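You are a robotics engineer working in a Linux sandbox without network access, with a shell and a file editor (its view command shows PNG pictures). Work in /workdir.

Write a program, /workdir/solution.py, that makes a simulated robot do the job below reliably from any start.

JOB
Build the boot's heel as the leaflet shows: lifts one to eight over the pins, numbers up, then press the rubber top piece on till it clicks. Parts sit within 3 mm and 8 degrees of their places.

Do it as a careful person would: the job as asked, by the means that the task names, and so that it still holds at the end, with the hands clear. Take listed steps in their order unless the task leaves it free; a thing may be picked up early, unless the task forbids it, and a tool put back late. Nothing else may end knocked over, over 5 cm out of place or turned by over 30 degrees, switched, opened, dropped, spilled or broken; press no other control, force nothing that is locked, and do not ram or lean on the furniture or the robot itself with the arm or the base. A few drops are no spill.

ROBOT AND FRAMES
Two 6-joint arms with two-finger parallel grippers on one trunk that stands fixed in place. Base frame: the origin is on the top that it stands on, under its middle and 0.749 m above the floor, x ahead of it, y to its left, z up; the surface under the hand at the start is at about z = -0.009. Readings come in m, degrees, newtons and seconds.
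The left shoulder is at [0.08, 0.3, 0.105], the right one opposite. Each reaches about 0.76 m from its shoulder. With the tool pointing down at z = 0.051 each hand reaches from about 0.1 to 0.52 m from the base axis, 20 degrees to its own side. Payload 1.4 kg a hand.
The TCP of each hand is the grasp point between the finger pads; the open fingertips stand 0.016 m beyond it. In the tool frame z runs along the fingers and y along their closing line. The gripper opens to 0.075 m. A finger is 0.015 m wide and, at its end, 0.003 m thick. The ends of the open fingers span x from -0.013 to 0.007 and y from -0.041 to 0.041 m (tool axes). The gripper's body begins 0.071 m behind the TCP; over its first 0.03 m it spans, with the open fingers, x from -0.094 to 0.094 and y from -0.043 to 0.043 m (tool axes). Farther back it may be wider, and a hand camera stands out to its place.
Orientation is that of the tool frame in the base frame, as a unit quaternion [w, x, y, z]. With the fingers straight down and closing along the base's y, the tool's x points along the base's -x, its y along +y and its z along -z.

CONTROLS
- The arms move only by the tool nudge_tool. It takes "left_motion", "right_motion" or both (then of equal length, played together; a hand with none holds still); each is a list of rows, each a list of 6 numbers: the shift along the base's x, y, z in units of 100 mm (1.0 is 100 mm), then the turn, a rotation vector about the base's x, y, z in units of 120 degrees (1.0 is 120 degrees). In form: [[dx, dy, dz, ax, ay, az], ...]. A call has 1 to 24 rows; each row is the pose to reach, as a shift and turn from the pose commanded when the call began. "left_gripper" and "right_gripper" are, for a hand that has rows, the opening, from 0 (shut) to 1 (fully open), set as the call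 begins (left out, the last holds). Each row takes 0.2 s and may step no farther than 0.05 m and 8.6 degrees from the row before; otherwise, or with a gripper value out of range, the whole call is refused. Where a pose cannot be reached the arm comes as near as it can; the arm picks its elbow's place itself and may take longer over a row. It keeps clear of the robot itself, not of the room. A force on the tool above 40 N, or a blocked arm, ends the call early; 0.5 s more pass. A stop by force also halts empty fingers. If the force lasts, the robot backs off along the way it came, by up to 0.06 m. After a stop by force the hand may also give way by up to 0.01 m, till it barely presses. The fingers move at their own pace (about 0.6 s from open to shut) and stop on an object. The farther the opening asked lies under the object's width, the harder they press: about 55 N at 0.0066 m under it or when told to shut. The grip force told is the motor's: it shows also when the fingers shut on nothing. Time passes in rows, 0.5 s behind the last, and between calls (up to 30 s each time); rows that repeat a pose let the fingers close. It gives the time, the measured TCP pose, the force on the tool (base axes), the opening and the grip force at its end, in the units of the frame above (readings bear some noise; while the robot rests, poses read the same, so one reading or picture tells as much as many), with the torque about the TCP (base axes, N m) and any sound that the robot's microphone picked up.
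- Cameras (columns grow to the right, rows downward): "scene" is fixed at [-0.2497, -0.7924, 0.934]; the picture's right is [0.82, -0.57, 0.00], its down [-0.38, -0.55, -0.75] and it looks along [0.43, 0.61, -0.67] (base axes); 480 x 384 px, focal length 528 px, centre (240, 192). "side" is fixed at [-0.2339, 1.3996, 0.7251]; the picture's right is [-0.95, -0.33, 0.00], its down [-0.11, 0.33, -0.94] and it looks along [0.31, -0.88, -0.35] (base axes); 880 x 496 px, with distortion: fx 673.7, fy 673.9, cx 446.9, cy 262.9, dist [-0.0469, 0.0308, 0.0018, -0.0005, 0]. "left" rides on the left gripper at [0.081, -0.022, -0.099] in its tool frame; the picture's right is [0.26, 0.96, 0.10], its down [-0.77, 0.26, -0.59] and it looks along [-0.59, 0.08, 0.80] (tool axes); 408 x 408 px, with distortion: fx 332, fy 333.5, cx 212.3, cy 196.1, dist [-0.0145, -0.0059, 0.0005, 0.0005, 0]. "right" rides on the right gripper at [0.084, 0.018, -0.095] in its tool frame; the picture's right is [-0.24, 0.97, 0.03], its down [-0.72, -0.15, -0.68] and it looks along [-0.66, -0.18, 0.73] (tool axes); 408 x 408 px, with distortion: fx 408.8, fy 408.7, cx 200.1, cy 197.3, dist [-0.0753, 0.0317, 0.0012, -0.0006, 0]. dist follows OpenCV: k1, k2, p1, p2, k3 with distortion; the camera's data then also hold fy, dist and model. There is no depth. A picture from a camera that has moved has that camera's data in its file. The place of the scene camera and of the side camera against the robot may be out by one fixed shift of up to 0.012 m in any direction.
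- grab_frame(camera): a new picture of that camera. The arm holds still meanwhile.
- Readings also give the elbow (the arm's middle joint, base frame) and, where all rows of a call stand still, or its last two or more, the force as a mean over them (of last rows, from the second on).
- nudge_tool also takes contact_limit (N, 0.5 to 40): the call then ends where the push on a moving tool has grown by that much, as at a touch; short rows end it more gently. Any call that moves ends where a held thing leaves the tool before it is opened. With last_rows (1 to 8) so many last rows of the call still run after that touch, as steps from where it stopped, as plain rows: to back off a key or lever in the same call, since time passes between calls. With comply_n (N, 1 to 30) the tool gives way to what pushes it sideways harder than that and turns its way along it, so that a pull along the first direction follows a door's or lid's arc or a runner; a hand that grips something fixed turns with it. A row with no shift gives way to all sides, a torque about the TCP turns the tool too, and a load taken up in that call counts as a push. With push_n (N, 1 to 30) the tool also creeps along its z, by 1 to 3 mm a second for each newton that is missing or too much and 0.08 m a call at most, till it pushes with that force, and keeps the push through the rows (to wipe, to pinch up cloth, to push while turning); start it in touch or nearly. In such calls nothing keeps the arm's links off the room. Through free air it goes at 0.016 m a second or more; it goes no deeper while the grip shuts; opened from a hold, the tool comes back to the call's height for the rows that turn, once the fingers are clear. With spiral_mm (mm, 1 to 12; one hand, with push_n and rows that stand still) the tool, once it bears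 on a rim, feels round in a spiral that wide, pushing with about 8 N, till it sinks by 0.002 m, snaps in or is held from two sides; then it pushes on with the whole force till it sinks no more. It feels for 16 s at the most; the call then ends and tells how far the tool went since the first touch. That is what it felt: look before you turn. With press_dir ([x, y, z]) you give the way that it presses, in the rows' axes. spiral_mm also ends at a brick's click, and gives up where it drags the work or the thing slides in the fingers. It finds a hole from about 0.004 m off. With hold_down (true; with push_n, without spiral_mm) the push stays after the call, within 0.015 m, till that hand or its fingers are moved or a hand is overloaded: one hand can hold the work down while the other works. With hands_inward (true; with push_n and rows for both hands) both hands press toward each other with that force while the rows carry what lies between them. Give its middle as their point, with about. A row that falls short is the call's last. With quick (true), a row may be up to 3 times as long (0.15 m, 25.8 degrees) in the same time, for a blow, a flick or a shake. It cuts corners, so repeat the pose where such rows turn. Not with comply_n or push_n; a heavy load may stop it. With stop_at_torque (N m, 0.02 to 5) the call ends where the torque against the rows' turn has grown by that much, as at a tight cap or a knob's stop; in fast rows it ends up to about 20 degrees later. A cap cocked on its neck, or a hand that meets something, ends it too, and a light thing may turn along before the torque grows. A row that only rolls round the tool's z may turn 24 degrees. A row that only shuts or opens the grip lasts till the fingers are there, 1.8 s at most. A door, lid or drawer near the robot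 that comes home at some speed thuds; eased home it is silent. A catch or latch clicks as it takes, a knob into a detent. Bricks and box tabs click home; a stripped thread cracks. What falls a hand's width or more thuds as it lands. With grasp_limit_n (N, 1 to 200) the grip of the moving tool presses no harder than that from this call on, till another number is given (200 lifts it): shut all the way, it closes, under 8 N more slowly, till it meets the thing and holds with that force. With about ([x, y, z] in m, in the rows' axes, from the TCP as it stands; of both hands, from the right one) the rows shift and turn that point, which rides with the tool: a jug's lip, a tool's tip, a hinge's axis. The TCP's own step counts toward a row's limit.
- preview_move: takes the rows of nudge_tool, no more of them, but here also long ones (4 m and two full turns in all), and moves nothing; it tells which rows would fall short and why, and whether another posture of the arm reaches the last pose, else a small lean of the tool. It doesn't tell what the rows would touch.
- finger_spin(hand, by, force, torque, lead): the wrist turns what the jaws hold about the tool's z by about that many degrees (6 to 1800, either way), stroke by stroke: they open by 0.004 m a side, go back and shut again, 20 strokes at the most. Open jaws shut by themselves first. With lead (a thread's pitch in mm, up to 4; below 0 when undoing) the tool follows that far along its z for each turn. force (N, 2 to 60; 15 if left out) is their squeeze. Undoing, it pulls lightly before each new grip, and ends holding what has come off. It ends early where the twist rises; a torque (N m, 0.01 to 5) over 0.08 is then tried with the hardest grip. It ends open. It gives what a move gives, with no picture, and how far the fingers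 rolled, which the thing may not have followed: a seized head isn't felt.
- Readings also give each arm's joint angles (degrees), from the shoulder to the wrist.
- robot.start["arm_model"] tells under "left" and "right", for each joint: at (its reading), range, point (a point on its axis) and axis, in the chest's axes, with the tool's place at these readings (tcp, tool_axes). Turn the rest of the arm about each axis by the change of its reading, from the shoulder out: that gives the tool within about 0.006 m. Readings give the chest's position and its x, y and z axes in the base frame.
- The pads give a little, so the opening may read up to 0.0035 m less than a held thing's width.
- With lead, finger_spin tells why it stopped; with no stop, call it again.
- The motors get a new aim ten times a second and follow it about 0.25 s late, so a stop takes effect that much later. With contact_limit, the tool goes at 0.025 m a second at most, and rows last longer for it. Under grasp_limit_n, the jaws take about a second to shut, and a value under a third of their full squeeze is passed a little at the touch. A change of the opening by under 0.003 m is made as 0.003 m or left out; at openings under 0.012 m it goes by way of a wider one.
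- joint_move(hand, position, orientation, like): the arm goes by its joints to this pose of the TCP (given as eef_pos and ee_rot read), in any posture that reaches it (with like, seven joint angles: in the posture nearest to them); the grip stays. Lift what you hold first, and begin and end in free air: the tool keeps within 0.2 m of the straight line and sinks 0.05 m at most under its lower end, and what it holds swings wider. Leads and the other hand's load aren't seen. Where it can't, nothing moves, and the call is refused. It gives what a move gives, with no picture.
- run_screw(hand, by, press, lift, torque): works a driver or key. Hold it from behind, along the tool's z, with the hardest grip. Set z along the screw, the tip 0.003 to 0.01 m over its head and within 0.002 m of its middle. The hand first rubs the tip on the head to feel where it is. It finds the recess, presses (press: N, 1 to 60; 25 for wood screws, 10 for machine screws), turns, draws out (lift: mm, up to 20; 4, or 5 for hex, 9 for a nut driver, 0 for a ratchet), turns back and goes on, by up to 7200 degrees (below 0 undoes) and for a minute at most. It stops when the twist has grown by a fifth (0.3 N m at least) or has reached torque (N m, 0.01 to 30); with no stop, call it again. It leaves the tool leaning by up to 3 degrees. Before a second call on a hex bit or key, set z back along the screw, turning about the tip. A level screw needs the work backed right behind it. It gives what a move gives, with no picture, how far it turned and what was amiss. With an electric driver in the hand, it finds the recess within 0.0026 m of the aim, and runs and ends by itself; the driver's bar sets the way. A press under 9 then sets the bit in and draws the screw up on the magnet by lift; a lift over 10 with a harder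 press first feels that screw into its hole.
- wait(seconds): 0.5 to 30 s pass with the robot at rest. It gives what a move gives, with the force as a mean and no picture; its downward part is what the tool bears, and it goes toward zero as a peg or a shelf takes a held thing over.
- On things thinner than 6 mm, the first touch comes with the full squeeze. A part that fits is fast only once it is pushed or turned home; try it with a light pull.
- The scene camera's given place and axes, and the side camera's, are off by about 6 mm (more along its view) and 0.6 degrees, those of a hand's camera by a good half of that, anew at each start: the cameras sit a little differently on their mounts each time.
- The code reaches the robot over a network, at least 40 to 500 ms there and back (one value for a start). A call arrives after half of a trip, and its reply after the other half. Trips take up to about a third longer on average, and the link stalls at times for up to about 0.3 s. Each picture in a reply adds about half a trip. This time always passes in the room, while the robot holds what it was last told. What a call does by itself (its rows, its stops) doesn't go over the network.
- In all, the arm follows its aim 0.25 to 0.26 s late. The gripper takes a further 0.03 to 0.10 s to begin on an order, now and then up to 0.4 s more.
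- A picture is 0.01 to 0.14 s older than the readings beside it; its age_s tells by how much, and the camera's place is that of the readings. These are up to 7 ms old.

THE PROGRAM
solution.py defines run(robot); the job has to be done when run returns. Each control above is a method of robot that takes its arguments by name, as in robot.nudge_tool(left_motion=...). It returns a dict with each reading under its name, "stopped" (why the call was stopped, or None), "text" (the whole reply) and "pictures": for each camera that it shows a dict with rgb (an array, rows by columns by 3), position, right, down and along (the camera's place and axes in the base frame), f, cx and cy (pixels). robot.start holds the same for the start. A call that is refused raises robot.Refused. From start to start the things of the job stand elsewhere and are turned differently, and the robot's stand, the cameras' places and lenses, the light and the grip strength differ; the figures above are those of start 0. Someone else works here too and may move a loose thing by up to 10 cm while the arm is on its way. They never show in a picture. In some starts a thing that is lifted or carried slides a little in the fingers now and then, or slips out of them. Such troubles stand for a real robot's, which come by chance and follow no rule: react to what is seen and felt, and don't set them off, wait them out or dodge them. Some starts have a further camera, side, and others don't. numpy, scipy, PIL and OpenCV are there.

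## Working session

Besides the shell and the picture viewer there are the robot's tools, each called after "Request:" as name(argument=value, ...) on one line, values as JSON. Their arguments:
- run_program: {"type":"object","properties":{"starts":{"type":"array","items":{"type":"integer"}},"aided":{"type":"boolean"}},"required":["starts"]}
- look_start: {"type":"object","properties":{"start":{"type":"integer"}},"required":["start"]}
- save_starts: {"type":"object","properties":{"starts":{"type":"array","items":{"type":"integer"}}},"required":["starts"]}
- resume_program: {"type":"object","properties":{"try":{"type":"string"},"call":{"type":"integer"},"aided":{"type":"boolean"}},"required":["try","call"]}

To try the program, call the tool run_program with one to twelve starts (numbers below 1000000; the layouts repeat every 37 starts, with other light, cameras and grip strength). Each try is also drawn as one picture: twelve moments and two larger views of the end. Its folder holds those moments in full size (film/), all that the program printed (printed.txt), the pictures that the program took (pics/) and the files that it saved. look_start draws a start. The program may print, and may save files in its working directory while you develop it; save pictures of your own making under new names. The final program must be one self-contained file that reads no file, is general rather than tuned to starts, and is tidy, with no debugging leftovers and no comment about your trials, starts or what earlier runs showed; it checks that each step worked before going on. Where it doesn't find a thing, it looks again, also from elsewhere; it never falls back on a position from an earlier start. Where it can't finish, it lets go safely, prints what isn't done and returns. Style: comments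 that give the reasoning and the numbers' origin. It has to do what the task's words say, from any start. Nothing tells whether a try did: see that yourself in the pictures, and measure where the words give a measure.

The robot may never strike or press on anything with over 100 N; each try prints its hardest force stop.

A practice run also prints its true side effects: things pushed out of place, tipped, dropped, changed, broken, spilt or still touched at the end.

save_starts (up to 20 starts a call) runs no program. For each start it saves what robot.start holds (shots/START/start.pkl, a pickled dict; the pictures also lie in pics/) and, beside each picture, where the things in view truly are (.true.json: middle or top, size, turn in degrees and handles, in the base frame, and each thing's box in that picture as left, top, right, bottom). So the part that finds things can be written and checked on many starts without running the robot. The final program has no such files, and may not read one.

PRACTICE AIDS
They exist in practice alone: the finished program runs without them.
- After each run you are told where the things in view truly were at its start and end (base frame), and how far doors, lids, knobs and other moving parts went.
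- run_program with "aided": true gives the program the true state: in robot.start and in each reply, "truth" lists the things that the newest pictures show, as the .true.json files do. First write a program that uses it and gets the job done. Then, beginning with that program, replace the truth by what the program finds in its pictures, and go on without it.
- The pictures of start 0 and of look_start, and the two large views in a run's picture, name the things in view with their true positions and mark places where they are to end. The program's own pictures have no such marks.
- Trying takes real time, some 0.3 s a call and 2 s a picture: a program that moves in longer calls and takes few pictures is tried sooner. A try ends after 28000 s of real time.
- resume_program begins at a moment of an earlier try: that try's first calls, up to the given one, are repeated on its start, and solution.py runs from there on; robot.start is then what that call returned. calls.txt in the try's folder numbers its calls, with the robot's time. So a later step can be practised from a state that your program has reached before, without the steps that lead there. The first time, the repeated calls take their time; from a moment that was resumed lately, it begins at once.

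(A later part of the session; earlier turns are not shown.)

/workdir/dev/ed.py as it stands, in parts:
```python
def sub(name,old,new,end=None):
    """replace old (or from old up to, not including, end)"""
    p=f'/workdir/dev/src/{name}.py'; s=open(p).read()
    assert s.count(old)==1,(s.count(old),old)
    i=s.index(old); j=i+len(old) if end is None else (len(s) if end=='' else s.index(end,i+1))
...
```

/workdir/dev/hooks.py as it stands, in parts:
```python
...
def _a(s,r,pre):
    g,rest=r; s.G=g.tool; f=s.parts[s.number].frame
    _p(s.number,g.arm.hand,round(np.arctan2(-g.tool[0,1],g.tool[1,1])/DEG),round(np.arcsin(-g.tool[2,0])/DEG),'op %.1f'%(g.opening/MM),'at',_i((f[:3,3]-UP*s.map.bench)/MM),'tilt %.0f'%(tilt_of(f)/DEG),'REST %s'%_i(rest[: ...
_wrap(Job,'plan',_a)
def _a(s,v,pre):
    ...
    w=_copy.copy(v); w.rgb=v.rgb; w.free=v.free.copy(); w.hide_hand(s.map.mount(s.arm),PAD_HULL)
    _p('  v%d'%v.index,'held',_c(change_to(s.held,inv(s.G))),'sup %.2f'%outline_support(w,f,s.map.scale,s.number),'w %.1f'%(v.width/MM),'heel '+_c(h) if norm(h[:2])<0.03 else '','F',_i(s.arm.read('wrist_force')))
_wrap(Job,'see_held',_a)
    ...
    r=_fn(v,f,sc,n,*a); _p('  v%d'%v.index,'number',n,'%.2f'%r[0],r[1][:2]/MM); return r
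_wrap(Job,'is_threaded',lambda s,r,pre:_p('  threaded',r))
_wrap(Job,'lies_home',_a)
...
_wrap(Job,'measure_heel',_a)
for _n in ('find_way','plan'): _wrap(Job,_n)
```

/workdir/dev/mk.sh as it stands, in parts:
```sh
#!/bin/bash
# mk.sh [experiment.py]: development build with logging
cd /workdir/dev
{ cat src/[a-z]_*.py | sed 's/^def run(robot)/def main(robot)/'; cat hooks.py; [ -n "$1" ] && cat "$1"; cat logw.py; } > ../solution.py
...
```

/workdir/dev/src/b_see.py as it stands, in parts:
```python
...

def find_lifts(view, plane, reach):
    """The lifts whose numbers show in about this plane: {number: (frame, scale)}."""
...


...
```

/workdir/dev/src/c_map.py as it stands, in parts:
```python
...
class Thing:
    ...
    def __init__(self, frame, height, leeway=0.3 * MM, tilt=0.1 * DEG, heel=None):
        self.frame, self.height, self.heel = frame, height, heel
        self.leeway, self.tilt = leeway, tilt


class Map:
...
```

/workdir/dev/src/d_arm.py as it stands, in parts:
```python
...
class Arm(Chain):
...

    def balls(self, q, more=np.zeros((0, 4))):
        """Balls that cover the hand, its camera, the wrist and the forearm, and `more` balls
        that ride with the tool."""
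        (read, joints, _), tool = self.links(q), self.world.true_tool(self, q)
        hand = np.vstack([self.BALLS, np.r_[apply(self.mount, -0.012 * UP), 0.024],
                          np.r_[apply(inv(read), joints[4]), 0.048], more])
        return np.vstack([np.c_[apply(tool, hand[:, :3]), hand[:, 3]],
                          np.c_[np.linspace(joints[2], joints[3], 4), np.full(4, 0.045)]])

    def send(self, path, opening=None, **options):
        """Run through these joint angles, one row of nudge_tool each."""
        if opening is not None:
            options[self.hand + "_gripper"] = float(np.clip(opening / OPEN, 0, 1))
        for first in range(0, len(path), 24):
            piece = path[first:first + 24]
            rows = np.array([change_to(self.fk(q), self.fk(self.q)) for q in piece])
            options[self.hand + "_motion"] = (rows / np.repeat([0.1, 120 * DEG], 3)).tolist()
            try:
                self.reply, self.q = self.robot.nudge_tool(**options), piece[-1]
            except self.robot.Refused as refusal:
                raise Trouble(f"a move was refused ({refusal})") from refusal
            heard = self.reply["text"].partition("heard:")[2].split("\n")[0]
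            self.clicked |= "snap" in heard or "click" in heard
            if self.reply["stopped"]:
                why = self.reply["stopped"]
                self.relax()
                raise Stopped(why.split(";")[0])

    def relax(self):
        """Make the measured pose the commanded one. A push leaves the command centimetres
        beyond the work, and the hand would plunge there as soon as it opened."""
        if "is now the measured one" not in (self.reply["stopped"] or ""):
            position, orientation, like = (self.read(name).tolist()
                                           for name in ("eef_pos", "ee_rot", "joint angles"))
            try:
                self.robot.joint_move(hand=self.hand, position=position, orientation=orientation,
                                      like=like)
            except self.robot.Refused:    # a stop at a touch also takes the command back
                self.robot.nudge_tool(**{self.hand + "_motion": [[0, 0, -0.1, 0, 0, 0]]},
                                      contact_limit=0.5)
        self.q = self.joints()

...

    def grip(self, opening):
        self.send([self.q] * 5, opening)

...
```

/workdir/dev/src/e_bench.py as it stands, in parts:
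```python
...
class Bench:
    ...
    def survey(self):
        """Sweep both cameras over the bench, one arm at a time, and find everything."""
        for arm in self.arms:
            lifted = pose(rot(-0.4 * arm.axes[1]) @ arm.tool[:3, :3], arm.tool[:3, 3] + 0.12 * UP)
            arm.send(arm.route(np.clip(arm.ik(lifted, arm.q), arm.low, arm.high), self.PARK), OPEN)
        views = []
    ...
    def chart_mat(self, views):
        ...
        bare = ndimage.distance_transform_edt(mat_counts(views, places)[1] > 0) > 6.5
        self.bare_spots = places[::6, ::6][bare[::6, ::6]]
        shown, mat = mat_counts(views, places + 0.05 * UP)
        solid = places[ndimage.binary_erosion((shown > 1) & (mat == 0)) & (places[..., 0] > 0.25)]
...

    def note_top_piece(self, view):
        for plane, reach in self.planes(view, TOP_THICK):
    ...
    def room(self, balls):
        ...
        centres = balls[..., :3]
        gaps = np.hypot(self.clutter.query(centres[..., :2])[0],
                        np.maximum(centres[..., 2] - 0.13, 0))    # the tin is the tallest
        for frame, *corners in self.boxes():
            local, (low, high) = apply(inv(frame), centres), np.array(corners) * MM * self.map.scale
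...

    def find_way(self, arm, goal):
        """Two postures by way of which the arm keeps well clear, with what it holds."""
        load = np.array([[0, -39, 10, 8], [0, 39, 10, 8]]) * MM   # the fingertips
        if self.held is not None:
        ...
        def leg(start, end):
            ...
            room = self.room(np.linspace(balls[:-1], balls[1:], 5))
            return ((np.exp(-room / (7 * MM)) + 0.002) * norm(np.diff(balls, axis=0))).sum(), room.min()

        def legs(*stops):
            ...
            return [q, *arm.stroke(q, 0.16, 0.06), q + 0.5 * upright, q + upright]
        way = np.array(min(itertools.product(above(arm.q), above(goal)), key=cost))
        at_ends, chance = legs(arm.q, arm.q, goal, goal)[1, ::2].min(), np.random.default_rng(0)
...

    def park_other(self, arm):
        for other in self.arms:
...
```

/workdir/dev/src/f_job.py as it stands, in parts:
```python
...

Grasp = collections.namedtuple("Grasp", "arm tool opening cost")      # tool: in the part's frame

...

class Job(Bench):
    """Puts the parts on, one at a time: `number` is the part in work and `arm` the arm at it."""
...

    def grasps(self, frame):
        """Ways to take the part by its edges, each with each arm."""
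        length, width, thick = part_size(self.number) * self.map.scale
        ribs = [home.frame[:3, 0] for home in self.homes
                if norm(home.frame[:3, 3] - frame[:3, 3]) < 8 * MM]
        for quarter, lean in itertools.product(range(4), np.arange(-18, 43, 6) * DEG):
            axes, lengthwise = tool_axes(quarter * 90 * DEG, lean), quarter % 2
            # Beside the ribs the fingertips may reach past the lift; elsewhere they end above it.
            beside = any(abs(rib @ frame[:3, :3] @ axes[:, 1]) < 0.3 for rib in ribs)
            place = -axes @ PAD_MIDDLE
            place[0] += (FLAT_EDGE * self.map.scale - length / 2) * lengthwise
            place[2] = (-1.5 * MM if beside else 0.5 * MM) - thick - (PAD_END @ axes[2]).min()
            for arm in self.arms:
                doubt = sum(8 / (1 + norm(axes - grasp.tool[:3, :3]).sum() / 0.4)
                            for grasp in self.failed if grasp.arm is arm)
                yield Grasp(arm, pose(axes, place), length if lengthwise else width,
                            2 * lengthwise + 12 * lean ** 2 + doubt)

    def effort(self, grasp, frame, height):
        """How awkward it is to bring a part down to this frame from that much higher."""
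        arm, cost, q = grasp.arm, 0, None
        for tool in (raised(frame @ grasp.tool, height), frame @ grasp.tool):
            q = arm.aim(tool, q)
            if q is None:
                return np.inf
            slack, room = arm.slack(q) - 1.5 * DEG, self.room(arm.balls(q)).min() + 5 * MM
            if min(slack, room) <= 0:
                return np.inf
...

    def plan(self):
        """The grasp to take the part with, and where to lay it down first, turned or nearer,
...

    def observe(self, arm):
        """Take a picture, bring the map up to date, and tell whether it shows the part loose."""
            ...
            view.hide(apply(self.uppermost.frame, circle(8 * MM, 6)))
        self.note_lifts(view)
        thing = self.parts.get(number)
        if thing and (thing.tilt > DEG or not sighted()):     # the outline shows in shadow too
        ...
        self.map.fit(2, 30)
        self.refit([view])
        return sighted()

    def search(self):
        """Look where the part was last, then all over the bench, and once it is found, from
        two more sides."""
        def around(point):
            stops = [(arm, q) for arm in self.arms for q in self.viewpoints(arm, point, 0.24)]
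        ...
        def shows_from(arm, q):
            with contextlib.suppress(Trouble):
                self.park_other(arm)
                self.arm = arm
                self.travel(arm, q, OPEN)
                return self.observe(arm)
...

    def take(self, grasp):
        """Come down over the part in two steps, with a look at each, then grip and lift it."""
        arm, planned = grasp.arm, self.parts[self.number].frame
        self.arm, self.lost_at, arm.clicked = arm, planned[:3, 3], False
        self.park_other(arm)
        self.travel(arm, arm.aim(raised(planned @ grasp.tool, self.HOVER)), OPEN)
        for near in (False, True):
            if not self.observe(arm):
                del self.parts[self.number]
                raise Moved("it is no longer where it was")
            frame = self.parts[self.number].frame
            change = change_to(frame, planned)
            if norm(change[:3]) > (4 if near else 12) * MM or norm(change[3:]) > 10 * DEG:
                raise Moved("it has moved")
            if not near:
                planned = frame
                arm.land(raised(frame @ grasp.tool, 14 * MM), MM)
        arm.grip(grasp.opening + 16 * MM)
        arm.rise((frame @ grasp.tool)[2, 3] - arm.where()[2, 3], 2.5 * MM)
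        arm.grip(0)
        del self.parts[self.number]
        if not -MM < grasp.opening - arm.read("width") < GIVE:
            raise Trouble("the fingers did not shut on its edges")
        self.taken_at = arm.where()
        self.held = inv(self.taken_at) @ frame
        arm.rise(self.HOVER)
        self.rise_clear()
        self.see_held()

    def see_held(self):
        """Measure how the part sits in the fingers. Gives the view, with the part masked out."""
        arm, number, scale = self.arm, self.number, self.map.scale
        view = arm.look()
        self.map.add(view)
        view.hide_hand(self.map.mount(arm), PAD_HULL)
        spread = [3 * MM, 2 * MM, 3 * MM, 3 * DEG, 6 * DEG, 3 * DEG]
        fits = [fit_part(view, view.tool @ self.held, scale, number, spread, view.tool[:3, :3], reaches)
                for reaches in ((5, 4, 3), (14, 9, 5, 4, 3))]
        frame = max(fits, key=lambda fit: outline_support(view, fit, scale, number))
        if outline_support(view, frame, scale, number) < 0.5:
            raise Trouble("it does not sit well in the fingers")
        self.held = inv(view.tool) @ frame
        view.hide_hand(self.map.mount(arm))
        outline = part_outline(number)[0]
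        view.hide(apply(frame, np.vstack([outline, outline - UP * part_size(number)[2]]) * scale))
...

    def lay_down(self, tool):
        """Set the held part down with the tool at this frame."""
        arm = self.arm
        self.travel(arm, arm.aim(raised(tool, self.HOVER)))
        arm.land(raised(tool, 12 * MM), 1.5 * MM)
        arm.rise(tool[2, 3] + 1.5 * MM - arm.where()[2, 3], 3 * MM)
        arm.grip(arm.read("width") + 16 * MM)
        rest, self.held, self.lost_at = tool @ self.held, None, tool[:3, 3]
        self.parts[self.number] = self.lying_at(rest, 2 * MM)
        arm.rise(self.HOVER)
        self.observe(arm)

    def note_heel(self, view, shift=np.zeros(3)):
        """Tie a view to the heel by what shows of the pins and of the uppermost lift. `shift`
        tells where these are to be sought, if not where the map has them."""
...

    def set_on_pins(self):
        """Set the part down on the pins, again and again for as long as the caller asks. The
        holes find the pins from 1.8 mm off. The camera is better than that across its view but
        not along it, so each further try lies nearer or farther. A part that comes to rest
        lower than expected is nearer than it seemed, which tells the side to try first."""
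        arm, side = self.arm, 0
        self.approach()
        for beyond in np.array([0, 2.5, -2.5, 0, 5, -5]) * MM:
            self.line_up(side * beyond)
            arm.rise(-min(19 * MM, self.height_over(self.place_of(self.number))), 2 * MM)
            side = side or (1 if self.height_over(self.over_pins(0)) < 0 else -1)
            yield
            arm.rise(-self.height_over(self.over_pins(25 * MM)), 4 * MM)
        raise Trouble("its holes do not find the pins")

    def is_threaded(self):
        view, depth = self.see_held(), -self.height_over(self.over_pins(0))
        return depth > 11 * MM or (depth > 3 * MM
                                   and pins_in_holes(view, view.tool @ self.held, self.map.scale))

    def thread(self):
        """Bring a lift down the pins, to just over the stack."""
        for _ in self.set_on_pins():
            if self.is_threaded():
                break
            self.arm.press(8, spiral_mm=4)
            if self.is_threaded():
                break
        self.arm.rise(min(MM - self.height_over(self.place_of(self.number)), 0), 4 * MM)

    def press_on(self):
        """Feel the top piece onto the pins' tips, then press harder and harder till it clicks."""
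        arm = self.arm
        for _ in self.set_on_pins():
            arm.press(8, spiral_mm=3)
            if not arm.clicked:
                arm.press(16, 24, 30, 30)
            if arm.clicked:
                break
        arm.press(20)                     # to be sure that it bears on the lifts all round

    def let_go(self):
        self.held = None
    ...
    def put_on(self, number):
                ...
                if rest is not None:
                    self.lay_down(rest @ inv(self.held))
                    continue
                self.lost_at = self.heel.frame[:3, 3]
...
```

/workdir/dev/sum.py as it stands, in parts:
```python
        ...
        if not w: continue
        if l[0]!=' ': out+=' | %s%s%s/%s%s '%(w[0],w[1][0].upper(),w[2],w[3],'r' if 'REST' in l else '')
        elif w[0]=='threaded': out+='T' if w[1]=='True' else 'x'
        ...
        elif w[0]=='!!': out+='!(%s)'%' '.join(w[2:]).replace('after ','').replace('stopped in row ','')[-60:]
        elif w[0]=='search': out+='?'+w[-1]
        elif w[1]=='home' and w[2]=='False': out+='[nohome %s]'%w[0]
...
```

View /tmp/o.png

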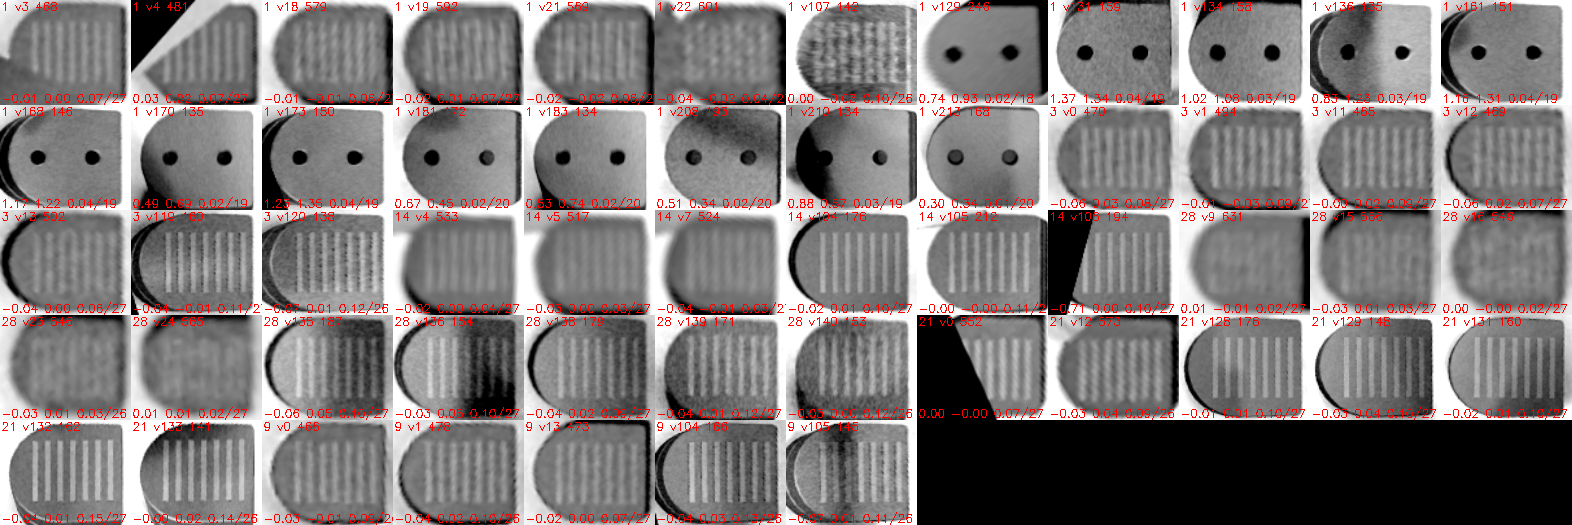

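```bash
cd /workdir/dev && export OMP_NUM_THREADS=1 && cat > /tmp/e.py <<'E'
import sys; sys.path.insert(0,'/workdir/dev')
from ed import sub
# ---- seeing
sub('b_see','''def find_lifts(view, plane, reach):''','''def shows_underside(view, frame, scale, number):
    """A lift's underside is blank. The top piece's has two sockets, a quarter darker than the
    rubber round them, where its tread differs by a twentieth at most."""
    if not view.shows(view.project(apply(frame, number_field() * [2.6, 1, 0] * scale))).all():
        return None
    if number != TOP:
        return np.percentile(strokes(view, frame, scale)[number % 2][:, 4:-4], 90) < 0.12

    def light(radius):
        spots = apply(frame, (HOLES[:, None] + circle(radius, 12)) * scale)
        return np.log(view.sample(view.project(spots)) + 10).mean((1, 2))
    return (light(5 * MM) - light(1.2 * MM)).min() > 0.15


def find_upturned_lift(view, plane, reach, number):
    """A blank face with this lift's holes and outline: (frame, scale), or None."""
    best = 0.75, None
    for frame, scale in find_hole_pairs(view, plane, reach):
        if shows_underside(view, frame, scale, number):
            fit = fit_part(view, frame, scale, number, [0.2 * MM] * 3 + [8 * DEG, 8 * DEG, DEG])
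            support = outline_support(view, fit, scale, number)
            if support > best[0]:
                best = support, (frame, scale)
    return best[1]


def find_lifts(view, plane, reach):''')
sub('c_map','''        self.leeway, self.tilt = leeway, tilt
''','''        self.leeway, self.tilt = leeway, tilt
        self.upturned = False             # a part's outline is the same from both faces
''')
# ---- arm
sub('d_arm','''    def balls(self, q, more''','''    def balls(self, q, more=np.zeros((0, 4))):
        """Balls that cover the hand, its camera, the wrist and the forearm, and `more` balls
        that ride with the tool: x, y, z, radius, and the distance from the upper arm."""
        (read, joints, _), tool = self.links(q), self.world.true_tool(self, q)
        hand = np.vstack([self.BALLS, np.r_[apply(self.mount, -0.012 * UP), 0.024],
                          np.r_[apply(inv(read), joints[4]), 0.048], more])
        own = norm(apply(read, hand[:, None, :3]) - np.linspace(joints[1], joints[2], 12)).min(1)
        return np.vstack([np.c_[apply(tool, hand[:, :3]), hand[:, 3], own - 0.034],
                          np.c_[np.linspace(joints[2], joints[3], 4), [[0.045, 1]] * 4]])

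    def rows(self, path):
        """The argument for nudge_tool that runs through these joint angles."""
        rows = np.array([change_to(self.fk(q), self.fk(self.q)) for q in path])
        return {self.hand + "_motion": (rows / np.repeat([0.1, 120 * DEG], 3)).tolist()}

    def preview(self, path):
        """What the robot, which keeps an arm well off its own body, says of this path."""
        try:
            return self.robot.preview_move(**self.rows(path[::-(len(path) // 24 + 1)][::-1]))["text"]
        except self.robot.Refused as refusal:
            return str(refusal)

    def send(self, path, opening=None, **options):
        """Run through these joint angles, one row of nudge_tool each."""
        if opening is not None:
            options[self.hand + "_gripper"] = float(np.clip(opening / OPEN, 0, 1))
        for first in range(0, len(path), 24):
            piece = path[first:first + 24]
            try:
                self.reply, self.q = self.robot.nudge_tool(**self.rows(piece), **options), piece[-1]
            except self.robot.Refused as refusal:
                raise Trouble(f"a move was refused ({refusal})") from refusal
            heard = self.reply["text"].partition("heard:")[2].split("\\n")[0]
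            self.clicked |= "snap" in heard or "click" in heard
            why = self.reply["stopped"]
            behind = norm(self.fk(self.q)[:3, 3] - self.read("eef_pos"))
            if why or (behind > 35 * MM and "push_n" not in options):
                self.relax()
                raise Stopped((why or "the arm falls short").split(";")[0])

''','    def relax')
sub('d_arm','''    def grip(self''','''    def lower(self, height):
        """Go straight down to this height, or till the hand rests with a newton or two."""
        self.rise(height - self.where()[2, 3], 2.5 * MM)
        for _ in range(3):
            if self.where()[2, 3] > height + 0.8 * MM:
                self.rise(-2 * MM, MM)

    def grip(self''')
# ---- bench
sub('e_bench','''        gaps = np.hypot(self.clutter.query(centres[..., :2])[0],
                        np.maximum(centres[..., 2] - 0.13, 0))    # the tin is the tallest
''','''        over = np.maximum(centres[..., 2] - 0.13, 0)              # the tin is the tallest clutter
        gaps = np.minimum(balls[..., 4], np.hypot(self.clutter.query(centres[..., :2])[0], over))
''')
sub('e_bench','''        for arm in self.arms:
            yield flat_pose(arm.points[0] * [1, 1, 0]), (-50, -50, 0), (60, 50, 150)
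''','''        for foot in (flat_pose(arm.points[0] * [1, 1, 0]) for arm in self.arms):
            yield foot, (-45, -45, 0), (45, 45, 140)              # an arm's column and its plate
            yield foot, (-36, -100, 0), (36, 100, 25)
''')
sub('e_bench','''    def find_way(self, arm, goal):
        """Two postures by way of which the arm keeps well clear, with what it holds."""
''','''    def ways(self, arm, goal):
        """Pairs of postures by way of which the arm and what it holds keep clear, best first."""
''')
sub('e_bench','''            return ((np.exp(-room / (7 * MM)) + 0.002) * norm(np.diff(balls, axis=0))).sum(), room.min()
''','''            lengths = norm(np.diff(balls[..., :3], axis=0))
            return ((np.exp(-room / (7 * MM)) + 0.002) * lengths).sum(), room.min()
''')
sub('e_bench','''        way = np.array(min(itertools''','''        ways = sorted(map(np.array, itertools.product(above(arm.q), above(goal))), key=cost)
        best, chance = ways[0], np.random.default_rng(0)
        for _ in range(60):
            if legs(arm.q, *best, goal)[1].min() > 30 * MM:
                break
            other = best + chance.normal(0, 6 * DEG, best.shape) * chance.permutation([[0], [1]])
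            best = min(best, np.clip(other, arm.low + DEG, arm.high - DEG), key=cost)
        least = min(*legs(arm.q, arm.q, goal, goal)[1, ::2], 0) - 5 * MM
        return [way for way in [best] + ways if legs(arm.q, *way, goal)[1].min() > least]

    def travel(self, arm, goal, opening=None):
        """Go to these joint angles by the best way that the robot too finds clear."""
        if goal is None:
            raise Trouble("a pose is out of reach")
        for way in self.ways(arm, goal)[:20]:
            path = arm.route(*way, goal)
            if "fall short" not in arm.preview(path):
                return arm.send(path, opening)
        raise Trouble("there is no clear way")

''','    def park_other')
sub('e_bench','''        self.bare_spots = places[::6, ::6][bare[::6, ::6]]
''','''        for foot, radius in [(np.zeros(3), 0.14)] + [(arm.points[0], 0.21) for arm in self.arms]:
            bare &= norm(places - foot) > radius
        self.bare_spots = places[::5, ::5][bare[::5, ::5]]
''')
sub('e_bench','''    def note_top_piece(self''','''    def note_upturned_lift(self, view, number):
        for plane, reach in self.planes(view, LIFT_THICK):
            lift = find_upturned_lift(view, plane, reach, number)
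            if lift is not None:
                self.note(view, number, lift[0], hole_sighting(view, *lift), 15 * MM)
                break

    def note_top_piece(self''')
# ---- job
sub('f_job','''    def grasps(self, frame):''','''    def grasps(self, frame):
        """Ways to take the part by its edges, each with each arm. The last, far leant and near
        the flat edge, is for turning it over."""
        length, width, thick = part_size(self.number) * self.map.scale
        ribs = [home.frame[:3, 0] for home in self.homes
                if norm(home.frame[:3, 3] - frame[:3, 3]) < 12 * MM]
        middle = FLAT_EDGE * self.map.scale - length / 2
        ways = [(quarter, lean, middle * (quarter % 2))
                for quarter in range(4) for lean in np.arange(-24, 43, 6) * DEG]
        for quarter, lean, along in ways + [(2, 42 * DEG, 13 * MM)]:
            axes, lengthwise = tool_axes(quarter * 90 * DEG, lean), quarter % 2
            # A part caught by the fingers' very ends pops out. So they reach past its underside
            # where they run clear of the ribs, as far as the stack will allow, or else touch down.
            skew = min((abs(rib @ frame[:3, :3] @ axes[:, 1]) for rib in ribs), default=0.5)
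            past = 4.5 * MM if skew < 0.3 else 2 * MM if skew > 0.95 else 0.5 * MM
            if self.number != TOP:
                past = min(past, (PIN_LENGTH - self.number * LIFT_THICK) / 2)
            place = [along, 0, 0] - axes @ PAD_MIDDLE
            place[2] = -past - thick - (PAD_END @ axes[2]).min()
            for arm in self.arms:
                doubt = sum(4 * abs(axes[:, 1] @ grasp.tool[:3, 1])
                            + 8 * (grasp.arm is arm) / (1 + 3 * norm(axes - grasp.tool[:3, :3]).sum())
                            for grasp in self.failed)
                yield Grasp(arm, pose(axes, place), length if lengthwise else width,
                            2 * lengthwise + 12 * lean ** 2, doubt)

''','    def effort')
sub('f_job','''"arm tool opening cost")      # tool: in the part's frame''','''"arm tool opening cost doubt")  # tool: in the part's frame''')
sub('f_job','''    def plan(self):''','''    def spots(self, arms):
        """Bare spots near the part and about 0.33 m from these shoulders, where a hand turns
        most freely."""
        others = np.array([thing.frame[:3, 3] for thing in self.parts.values()])
        spots = self.bare_spots[norm(self.bare_spots[:, None] - others).min(1) > 0.09]
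        detour = 0.3 * norm(spots - self.parts[self.number].frame[:3, 3])
        detour += sum(abs(norm(spots - arm.points[0]) - 0.33) for arm in arms)
        return spots[np.argsort(detour)]

    def plan(self):
        """The grasp to take the part with, and the frame to lay it down at, or None to go on to
        the heel. It is laid down to tip it over, or where no grasp suits both ends of its way."""
        part, place = self.parts[self.number], self.place_of(self.number)
        frame, grasps, yaws = part.frame, list(self.grasps(part.frame)), np.arange(0, 360, 30) * DEG

        def with_effort(costs, frame, height=self.HOVER):
            return np.array([cost + self.effort(grasp, frame, height) if cost < np.inf else cost
                             for grasp, cost in zip(grasps, costs)])
        own = np.array([grasp.cost for grasp in grasps])
        here = with_effort(own + [grasp.doubt for grasp in grasps], frame)
        for index, (arm, tool, *_) in enumerate(grasps):
            if here[index] < np.inf and frame[0, 3] < 0.28:       # near the robot's own body
                if "no clear posture" in arm.preview([arm.solve(raised(frame @ tool, -7 * MM))]):
                    here[index] = np.inf
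        if part.upturned:                 # held 18 degrees past upright, with the hand off the mat
            ends = [flat_pose(spot + 48 * MM * UP, yaw) @ pose(rot([0, -108 * DEG, 0]))
                    for arm in self.arms for spot in self.spots([arm])[:12:3] for yaw in yaws]
            costs = np.array([with_effort(np.r_[own[:-2] + np.inf, own[-2:]], end) for end in ends])
        else:
            height = self.over_pins(20 * MM)[2, 3] - place[2, 3]
            ends, costs = [None], with_effort(np.r_[own[:-2], own[-2:] + np.inf], place, height)[None]
        there = costs.min(0)
        index = np.argmin(here + there - own)
        best = (here + there - own)[index], grasps[index], ends[costs[:, index].argmin()]
        spots = self.spots([grasps[here.argmin()].arm, grasps[there.argmin()].arm])[:20:2]
        rests = [(0, spot + UP * part_size(self.number)[2] * self.map.scale) for spot in spots]
        on_mat = frame[2, 3] < self.map.bench + 11 * MM
        rests.insert(0 if on_mat else 3, (0 if on_mat else 6, frame[:3, 3]))
        for index, (risk, spot) in enumerate(rests):
            if best[0] < (14 if index == 0 else 18 + 2 * index) + min(g.doubt for g in grasps):
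                break
            for yaw in yaws:
                rest = flat_pose(spot, yaw_of(frame) + yaw)
                first = with_effort(here + risk + with_effort(there, rest).min(), rest)
                if first.min() < best[0]:
                    best = first.min(), grasps[first.argmin()], rest
        if best[0] == np.inf:
            raise Trouble("no arm can bring it to the heel")
        return best[1:]

''','    def observe')
sub('f_job','''        self.note_lifts(view)
        thing =''','''        if number not in self.parts:      # the leaflet has drawings of the parts
            view.hide(apply(self.leaflet @ pose(rot([0, LEAFLET_LEAN, 0])),
                            [[0, y, z] for y in (-0.2, 0.2) for z in (0.03, 0.3)]))
        self.note_lifts(view)
        if number != TOP and not sighted():
            self.note_upturned_lift(view, number)
        thing =''')
sub('f_job','''        self.refit([view])
        return sighted()
''','''        self.refit([view])
        if sighted():
            upturned = shows_underside(view, self.parts[number].frame, scale, number)
            if upturned is not None:
                self.parts[number].upturned = upturned
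        return sighted()
''')
sub('f_job','''    def take(self, grasp):''','''    def take(self, grasp):
        """Come down over the part in two steps, with a look at each, then grip and lift it."""
        arm, planned = grasp.arm, copy.copy(self.parts[self.number])
        self.arm, self.lost_at, arm.clicked = arm, planned.frame[:3, 3], False
        self.park_other(arm)
        self.travel(arm, arm.aim(raised(planned.frame @ grasp.tool, self.HOVER)), OPEN)
        for near in (False, True):
            if not self.observe(arm):
                del self.parts[self.number]
                raise Moved("it is no longer where it was")
            part = self.parts[self.number]
            change = change_to(part.frame, planned.frame)
            if (norm(change[:3]) > (4 if near else 12) * MM or norm(change[3:]) > 10 * DEG
                    or part.upturned != planned.upturned):
                raise Moved("it lies otherwise than before")
            if not near:
                planned = copy.copy(part)
                arm.land(raised(part.frame @ grasp.tool, 16 * MM), MM)
        arm.grip(grasp.opening + 16 * MM)
        arm.lower((part.frame @ grasp.tool)[2, 3])
        if grip_depth(inv(arm.where()) @ part.frame) < 3 * MM:
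            raise Trouble("the fingers do not get down beside it")
        arm.grip(0)
        del self.parts[self.number]
        if not -MM < grasp.opening - arm.read("width") < GIVE:
            raise Trouble("the fingers did not shut on its edges")
        self.taken_at = arm.where()
        self.held = inv(self.taken_at) @ part.frame
        arm.rise(self.HOVER)
        self.rise_clear()
        self.see_held()

    def see_held(self):
        """Measure how the part sits in the fingers. Gives the view, with the part masked out.
        One picture hardly tells the part's distance, so that stays as it was at the grasp."""
        arm, number, scale = self.arm, self.number, self.map.scale
        view = arm.look()
        self.map.add(view)
        view.hide_hand(self.map.mount(arm), PAD_HULL)
        sight = unit((self.held - self.map.mount(arm))[:3, 3] * [1, 0, 1])
        axes = view.tool[:3, :3] @ np.c_[sight, [0, 1, 0], np.cross(sight, [0, 1, 0])]
        spread = [0.01 * MM, 2 * MM, 2 * MM, 0.3 * DEG, 3 * DEG, 0.1 * DEG]
        fits = [fit_part(view, view.tool @ self.held, scale, number, spread, axes, reaches)
                for reaches in ((5, 4, 3), (14, 9, 5, 4, 3))]
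        frame = max(fits, key=lambda fit: outline_support(view, fit, scale, number))
        if outline_support(view, frame, scale, number) < 0.45:
            raise Trouble("it does not sit well in the fingers")
        self.held = inv(view.tool) @ frame
        if grip_depth(self.held) < 1.5 * MM:
            raise Trouble("it is about to slip from the fingers")
''','''        view.hide_hand(self.map.mount(arm))
        outline''')
sub('f_job','''class Job(Bench):''','''def grip_depth(held):
    """How far the fingers reach below the top face of a part at this frame in the tool's frame."""
    return -apply(inv(held), PAD_END)[:, 2].min()


class Job(Bench):''')
sub('f_job','''        arm.rise(tool[2, 3] + 1.5 * MM - arm.where()[2, 3], 3 * MM)''','''        arm.rise(tool[2, 3] + 1.5 * MM - arm.where()[2, 3], 3 * MM)
        arm.grip(arm.read("width") + 20 * MM)
        rest, self.held, self.lost_at = tool @ self.held, None, tool[:3, 3]
        arm.rise(self.HOVER)
        if rest[2, 2] > 0.9:
            self.parts[self.number] = self.lying_at(rest, 2 * MM)
            self.observe(arm)

''','    def note_heel')
sub('f_job','''    def set_on_pins(self):''','''    def set_on_pins(self):
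        """Set the part down lightly till its holes take the pins, which they do from 1.8 mm off.
        The camera is better than that across its view but not along it, so each further try
        lies nearer or farther; a part that comes to rest lower than expected is nearer than it
        seemed. Feeling round comes last, as its push bends the soft wrist."""
        arm, side = self.arm, 0
        self.approach()
        for attempt, beyond in enumerate(np.array([0, 1.8, -1.8, 3.8, -3.8, 0]) * MM):
            self.line_up(side * beyond)
            arm.rise(-min(19 * MM, self.height_over(self.place_of(self.number))), 2 * MM)
            if attempt >= 3 and not self.is_on_pins():
                arm.press(8, spiral_mm=4)
            if self.is_on_pins():
                return
            side = side or (1 if self.height_over(self.over_pins(0)) < 0 else -1)
            arm.rise(-self.height_over(self.over_pins(25 * MM)), 4 * MM)
        raise Trouble("its holes do not find the pins")

    def is_on_pins(self):
        """The top piece sinks by 3.8 mm before its sockets bind; a lift slides on freely."""
        view, depth = self.see_held(), -self.height_over(self.over_pins(0))
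        frame = view.tool @ self.held
        if norm((frame - self.heel.frame)[:2, 3]) > 10 * MM:
            raise Trouble("it has slid off the pins")
        if self.number == TOP:
            return depth > 2 * MM
        return depth > 9 * MM or (depth > 3 * MM and pins_in_holes(view, frame, self.map.scale))

    def thread(self):
        """Bring a lift down the pins, till it or the fingers are just over the stack."""
        self.set_on_pins()
        past = max(grip_depth(self.held) - LIFT_THICK, 0)
        self.arm.rise(min(past + MM - self.height_over(self.place_of(self.number)), 0), 4 * MM)

    def press_on(self):
        """Set the top piece on the pins' tips, then press harder and harder till it clicks."""
        self.set_on_pins()
        self.arm.press(8, 16, 24, 30, 30)
        if not self.arm.clicked:
            raise Trouble("it does not click")
        self.arm.press(20)                # to be sure that it bears on the lifts all round

''','    def let_go')
sub('f_job','''        with contextlib.suppress(Trouble):
            self.let_go()
''','''        with contextlib.suppress(Trouble):
            self.let_go()
            arm.relax()                   # a move that fell short has taken the command with it
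''')
sub('f_job','''                    self.lay_down(rest @ inv(self.held))
''','''                    past = max(grip_depth(self.held) - part_size(number)[2], 0)
                    self.lay_down(raised(rest @ inv(self.held), past), past)
                    self.failed = []
''')
sub('f_job','''    def lay_down(self, tool):
        """Set the held part down with the tool at this frame."""
''','''    def lay_down(self, tool, drop=0):
        """Let go of the part with the tool at this frame, from where it settles by `drop`."""
''')
sub('f_job','self.lying_at(rest, 2 * MM)','self.lying_at(raised(rest, -drop), MM)')
E
python3 /tmp/e.py; sed -i "s/'is_threaded'/'is_on_pins'/" hooks.py; python3 - <<'E'
s=open('/workdir/dev/hooks.py').read()
s=s.replace("'w %.1f'%(v.width/MM),","'w %.1f'%(v.width/MM),'d %.1f'%(grip_depth(s.held)/MM),")
s=s.replace("'tilt %.0f'%(tilt_of(f)/DEG),","'tilt %.0f'%(tilt_of(f)/DEG),'UPTURNED'*int(s.parts[s.number].upturned),")
s+='''
def _a(s,r,pre,path):
    if len(path)>1 and 'every row' not in r: _p('  preview',r[:200])
_wrap(Arm,'preview',_a)
'''
s=s.replace("('find_way','plan')","('travel','plan')")
open('/workdir/dev/hooks.py','w').write(s)
s=open('/workdir/dev/sum.py').read()
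s=s.replace("'r' if 'REST' in l else ''","('r' if 'REST' in l else '')+'U'*('UPTURNED' in l)").replace("        elif w[0]=='search'","        elif w[0]=='preview': out+='~'\n        elif w[0]=='search'")
open('/workdir/dev/sum.py','w').write(s)
E
./mk.sh
```

```text
UNUSED tilt_of
```

Request:
run_program(starts=[14,7,1,5,19,32], aided=true)

```text
start 14: the program ran to its end; ended at 138 s after 110 calls; force stops 0; side effects: none; picture: runs/020_start14/film.png
truly, at the start (base frame, m): heel lift middle [0.41, -0.395, 0.019], turned 174.0 degrees; heel lift middle [0.078, 0.085, 0.019], turned 145.0 degrees; heel lift middle [0.199, 0.084, 0.019], turned 121.0 degrees; heel lift middle [0.133, 0.027, 0.019], turned -23.0 degrees; heel lift middle [0.362, -0.286, 0.019], turned -10.0 degrees; heel lift middle [0.44, -0.317, 0.019], turned -35.0 degrees; heel lift middle [0.334, -0.369, 0.019], turned 154.0 degrees; heel lift middle [0.145, 0.149, 0.019], turned -56.0 degrees; rubber top piece middle [0.016, -0.171, 0.003], turned 171.0 degrees; ribbed board middle [0.383, -0.342, 0.008], turned -24.0 degrees; sealed cement tin middle [0.333, 0.487, 0.059], turned 86.0 degrees; heel leaflet middle [0.514, 0.142, 0.134], turned -46.0 degrees; ribbed board middle [0.14, 0.083, 0.008], turned -48.0 degrees
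truly, at the end (base frame, m): heel lift middle [0.41, -0.395, 0.019], turned 174.0 degrees; heel lift middle [0.078, 0.085, 0.019], turned 145.0 degrees; heel lift middle [0.199, 0.084, 0.019], turned 121.0 degrees; heel lift middle [0.133, 0.027, 0.019], turned -23.0 degrees; heel lift middle [0.362, -0.286, 0.019], turned -10.0 degrees; heel lift middle [0.44, -0.317, 0.019], turned -35.0 degrees; heel lift middle [0.334, -0.369, 0.019], turned 154.0 degrees; heel lift middle [0.145, 0.149, 0.019], turned -56.0 degrees; rubber top piece middle [0.016, -0.171, 0.003], turned 171.0 degrees; ribbed board middle [0.14, 0.083, 0.008], turned -48.0 degrees; sealed cement tin middle [0.333, 0.487, 0.059], turned 86.0 degrees; ribbed board middle [0.383, -0.342, 0.008], turned -24.0 degrees; heel leaflet middle [0.514, 0.142, 0.134], turned -46.0 degrees
Stopped at lift 1: there is no clear way. Not on the heel: lift 1, lift 2, lift 3, lift 4, lift 5, lift 6, lift 7, lift 8, the top piece.

start 7: the program ran to its end; ended at 112 s after 114 calls; force stops 0; side effects: none; picture: runs/020_start7/film.png
truly, at the start (base frame, m): heel lift middle [0.179, -0.123, 0.011], turned -101.0 degrees; heel lift middle [0.299, -0.094, 0.011], turned 53.0 degrees; heel lift middle [0.26, -0.171, 0.011], turned 41.0 degrees; heel lift middle [0.296, 0.475, 0.011], turned -128.0 degrees; heel lift middle [0.286, 0.348, 0.011], turned -157.0 degrees; heel lift middle [0.223, -0.052, 0.011], turned 61.0 degrees; heel lift middle [0.231, 0.427, 0.011], turned 20.0 degrees; heel lift middle [0.347, 0.396, 0.011], turned -141.0 degrees; rubber top piece middle [0.401, 0.556, -0.003], turned 19.0 degrees; sneaker middle [0.353, -0.457, 0.04], turned -3.0 degrees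; ribbed board middle [0.239, -0.11, 0.0], turned -119.0 degrees; ribbed board middle [0.289, 0.41, 0.0], turned -145.0 degrees; heel leaflet middle [0.538, -0.061, 0.133], turned -126.0 degrees
truly, at the end (base frame, m): heel lift middle [0.179, -0.123, 0.011], turned -101.0 degrees; heel lift middle [0.299, -0.094, 0.011], turned 53.0 degrees; heel lift middle [0.26, -0.171, 0.011], turned 41.0 degrees; heel lift middle [0.296, 0.475, 0.011], turned -128.0 degrees; heel lift middle [0.286, 0.348, 0.011], turned -157.0 degrees; heel lift middle [0.223, -0.052, 0.011], turned 61.0 degrees; heel lift middle [0.231, 0.427, 0.011], turned 20.0 degrees; heel lift middle [0.347, 0.396, 0.011], turned -141.0 degrees; rubber top piece middle [0.401, 0.556, -0.003], turned 19.0 degrees; heel leaflet middle [0.538, -0.061, 0.133], turned -126.0 degrees; ribbed board middle [0.239, -0.11, 0.0], turned -119.0 degrees; ribbed board middle [0.289, 0.41, 0.0], turned -145.0 degrees
Stopped at lift 1: there is no clear way. Not on the heel: lift 1, lift 2, lift 3, lift 4, lift 5, lift 6, lift 7, lift 8, the top piece.

start 1: the program ran to its end; ended at 111 s after 114 calls; force stops 0; side effects: none; picture: runs/020_start1/film.png
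truly, at the start (base frame, m): heel lift middle [0.268, -0.3, 0.018], turned 129.0 degrees; heel lift middle [0.368, 0.244, 0.018], turned -122.0 degrees; heel lift middle [0.18, -0.389, 0.018], turned -135.0 degrees; heel lift middle [0.177, -0.309, 0.018], turned 107.0 degrees; heel lift middle [0.334, 0.163, 0.018], turned -115.0 degrees; heel lift middle [0.419, 0.127, 0.018], turned -105.0 degrees; heel lift middle [0.443, 0.201, 0.018], turned 55.0 degrees; heel lift middle [0.265, -0.39, 0.018], turned -78.0 degrees; rubber top piece middle [0.163, 0.247, 0.004], turned -55.0 degrees; ribbed board middle [0.389, 0.184, 0.007], turned -110.0 degrees; ribbed board middle [0.22, -0.345, 0.007], turned -88.0 degrees; sneaker middle [0.633, -0.414, 0.047], turned 33.0 degrees; sealed cement tin middle [0.706, 0.231, 0.063], turned -42.0 degrees; heel leaflet middle [0.664, -0.055, 0.127], turned -89.0 degrees
truly, at the end (base frame, m): heel lift middle [0.268, -0.3, 0.018], turned 129.0 degrees; heel lift middle [0.368, 0.244, 0.018], turned -122.0 degrees; heel lift middle [0.18, -0.389, 0.018], turned -135.0 degrees; heel lift middle [0.177, -0.309, 0.018], turned 107.0 degrees; heel lift middle [0.334, 0.163, 0.018], turned -115.0 degrees; heel lift middle [0.419, 0.127, 0.018], turned -105.0 degrees; heel lift middle [0.443, 0.201, 0.018], turned 55.0 degrees; heel lift middle [0.265, -0.39, 0.018], turned -78.0 degrees; rubber top piece middle [0.163, 0.247, 0.004], turned -55.0 degrees; ribbed board middle [0.389, 0.184, 0.007], turned -110.0 degrees; ribbed board middle [0.22, -0.345, 0.007], turned -88.0 degrees; heel leaflet middle [0.664, -0.055, 0.127], turned -89.0 degrees
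Stopped at lift 1: there is no clear way. Not on the heel: lift 1, lift 2, lift 3, lift 4, lift 5, lift 6, lift 7, lift 8, the top piece.

start 5: the program ran to its end; ended at 122 s after 113 calls; force stops 0; side effects: none; picture: runs/020_start5/film.png
truly, at the start (base frame, m): heel lift middle [0.296, -0.343, 0.019], turned 74.0 degrees; heel lift middle [0.177, 0.154, 0.019], turned 91.0 degrees; heel lift middle [0.282, 0.082, 0.019], turned -102.0 degrees; heel lift middle [0.415, -0.28, 0.019], turned -102.0 degrees; heel lift middle [0.19, 0.061, 0.019], turned -81.0 degrees; heel lift middle [0.388, -0.366, 0.019], turned 67.0 degrees; heel lift middle [0.328, -0.254, 0.019], turned -97.0 degrees; heel lift middle [0.264, 0.156, 0.019], turned 101.0 degrees; rubber top piece middle [0.429, 0.312, 0.004], turned 144.0 degrees; ribbed board middle [0.36, -0.312, 0.008], turned -105.0 degrees; ribbed board middle [0.226, 0.111, 0.008], turned -80.0 degrees; heel leaflet middle [0.631, -0.125, 0.123], turned -82.0 degrees; sneaker middle [0.632, -0.493, 0.05], turned 68.0 degrees; sealed cement tin middle [0.753, 0.183, 0.06], turned -9.0 degrees
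truly, at the end (base frame, m): heel lift middle [0.296, -0.343, 0.019], turned 74.0 degrees; heel lift middle [0.177, 0.154, 0.019], turned 91.0 degrees; heel lift middle [0.282, 0.082, 0.019], turned -102.0 degrees; heel lift middle [0.415, -0.28, 0.019], turned -102.0 degrees; heel lift middle [0.19, 0.061, 0.019], turned -81.0 degrees; heel lift middle [0.388, -0.366, 0.019], turned 67.0 degrees; heel lift middle [0.328, -0.254, 0.019], turned -97.0 degrees; heel lift middle [0.264, 0.156, 0.019], turned 101.0 degrees; rubber top piece middle [0.429, 0.312, 0.004], turned 144.0 degrees; ribbed board middle [0.226, 0.111, 0.008], turned -80.0 degrees; ribbed board middle [0.36, -0.312, 0.008], turned -105.0 degrees; heel leaflet middle [0.631, -0.125, 0.123], turned -82.0 degrees
Stopped at lift 1: there is no clear way. Not on the heel: lift 1, lift 2, lift 3, lift 4, lift 5, lift 6, lift 7, lift 8, the top piece.

start 19: the program ran to its end; ended at 121 s after 114 calls; force stops 0; side effects: none; picture: runs/020_start19/film.png
truly, at the start (base frame, m): heel lift middle [0.222, -0.377, 0.017], turned 99.0 degrees; heel lift middle [0.344, 0.241, 0.017], turned 94.0 degrees; heel lift middle [0.445, 0.171, 0.017], turned 127.0 degrees; heel lift middle [0.324, -0.298, 0.017], turned -113.0 degrees; heel lift middle [0.359, 0.151, 0.017], turned 101.0 degrees; heel lift middle [0.318, -0.374, 0.017], turned -110.0 degrees; heel lift middle [0.231, -0.288, 0.017], turned -96.0 degrees; heel lift middle [0.43, 0.254, 0.017], turned -102.0 degrees; rubber top piece middle [0.155, 0.255, 0.002], turned -141.0 degrees; ribbed board middle [0.394, 0.204, 0.006], turned -78.0 degrees; ribbed board middle [0.272, -0.335, 0.006], turned -94.0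 degrees; heel leaflet middle [0.618, -0.09, 0.121], turned -84.0 degrees; sealed cement tin middle [0.693, 0.265, 0.061], turned -44.0 degrees; sneaker middle [0.808, -0.446, 0.044], turned 81.0 degrees
truly, at the end (base frame, m): heel lift middle [0.222, -0.377, 0.017], turned 99.0 degrees; heel lift middle [0.344, 0.241, 0.017], turned 94.0 degrees; heel lift middle [0.445, 0.171, 0.017], turned 127.0 degrees; heel lift middle [0.324, -0.298, 0.017], turned -113.0 degrees; heel lift middle [0.359, 0.151, 0.017], turned 101.0 degrees; heel lift middle [0.318, -0.374, 0.017], turned -110.0 degrees; heel lift middle [0.231, -0.288, 0.017], turned -96.0 degrees; heel lift middle [0.43, 0.254, 0.017], turned -102.0 degrees; rubber top piece middle [0.155, 0.255, 0.002], turned -141.0 degrees; ribbed board middle [0.272, -0.335, 0.006], turned -94.0 degrees; heel leaflet middle [0.618, -0.09, 0.121], turned -84.0 degrees; ribbed board middle [0.394, 0.204, 0.006], turned -78.0 degrees
Stopped at lift 1: there is no clear way. Not on the heel: lift 1, lift 2, lift 3, lift 4, lift 5, lift 6, lift 7, lift 8, the top piece.

start 32: the program ran to its end; ended at 111 s after 114 calls; force stops 0; side effects: none; picture: runs/020_start32/film.png
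truly, at the start (base frame, m): heel lift middle [0.283, -0.234, 0.01], turned 129.0 degrees; heel lift middle [0.279, 0.305, 0.01], turned -81.0 degrees; heel lift middle [0.273, 0.21, 0.01], turned -99.0 degrees; heel lift middle [0.198, -0.325, 0.01], turned 88.0 degrees; heel lift middle [0.353, 0.212, 0.01], turned -87.0 degrees; heel lift middle [0.279, -0.334, 0.01], turned 96.0 degrees; heel lift middle [0.199, -0.241, 0.01], turned 121.0 degrees; heel lift middle [0.361, 0.297, 0.01], turned -100.0 degrees; rubber top piece middle [0.089, 0.116, -0.004], turned 161.0 degrees; ribbed board middle [0.316, 0.253, -0.001], turned -95.0 degrees; ribbed board middle [0.24, -0.285, -0.001], turned -90.0 degrees; sneaker middle [0.587, -0.436, 0.037], turned 59.0 degrees; heel leaflet middle [0.562, -0.01, 0.128], turned -74.0 degrees; sealed cement tin middle [0.743, 0.366, 0.059], turned 12.0 degrees
truly, at the end (base frame, m): heel lift middle [0.283, -0.234, 0.01], turned 129.0 degrees; heel lift middle [0.279, 0.305, 0.01], turned -81.0 degrees; heel lift middle [0.273, 0.21, 0.01], turned -99.0 degrees; heel lift middle [0.198, -0.325, 0.01], turned 88.0 degrees; heel lift middle [0.353, 0.212, 0.01], turned -87.0 degrees; heel lift middle [0.279, -0.334, 0.01], turned 96.0 degrees; heel lift middle [0.199, -0.241, 0.01], turned 121.0 degrees; heel lift middle [0.361, 0.297, 0.01], turned -100.0 degrees; rubber top piece middle [0.089, 0.116, -0.004], turned 161.0 degrees; heel leaflet middle [0.562, -0.01, 0.128], turned -74.0 degrees; ribbed board middle [0.316, 0.253, -0.001], turned -95.0 degrees; ribbed board middle [0.24, -0.285, -0.001], turned -90.0 degrees
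Stopped at lift 1: there is no clear way. Not on the heel: lift 1, lift 2, lift 3, lift 4, lift 5, lift 6, lift 7, lift 8, the top piece.
```

```bash
cd /workdir/dev && export OMP_NUM_THREADS=1 && python3 sum.py 020
```

```text
1 ~~~~~~~~~~~~~~~~~~~~!(there is no clear way (v30))~~~~~~~~~~~~~~~~~~~~!(there is no clear way (v30))
5 ~~~~~~~~~~~~~~~~~~~~!(there is no clear way (v30))~~~~~~~~~~~~~~~~~~~~!(there is no clear way (v30))
7 ~~~~~~~~~~~~~~~~~~~~!(there is no clear way (v30))~~~~~~~~~~~~~~~~~~~~!(there is no clear way (v30))
14 ~~~~~~~~~~~~~~~~~~~~!(there is no clear way (v29))~~~~~~~~~~~~~~~~~~~~!(there is no clear way (v29))
19 ~~~~~~~~~~~~~~~~~~~~!(there is no clear way (v30))~~~~~~~~~~~~~~~~~~~~!(there is no clear way (v30))
32 ~~~~~~~~~~~~~~~~~~~~!(there is no clear way (v30))~~~~~~~~~~~~~~~~~~~~!(there is no clear way (v30))
```

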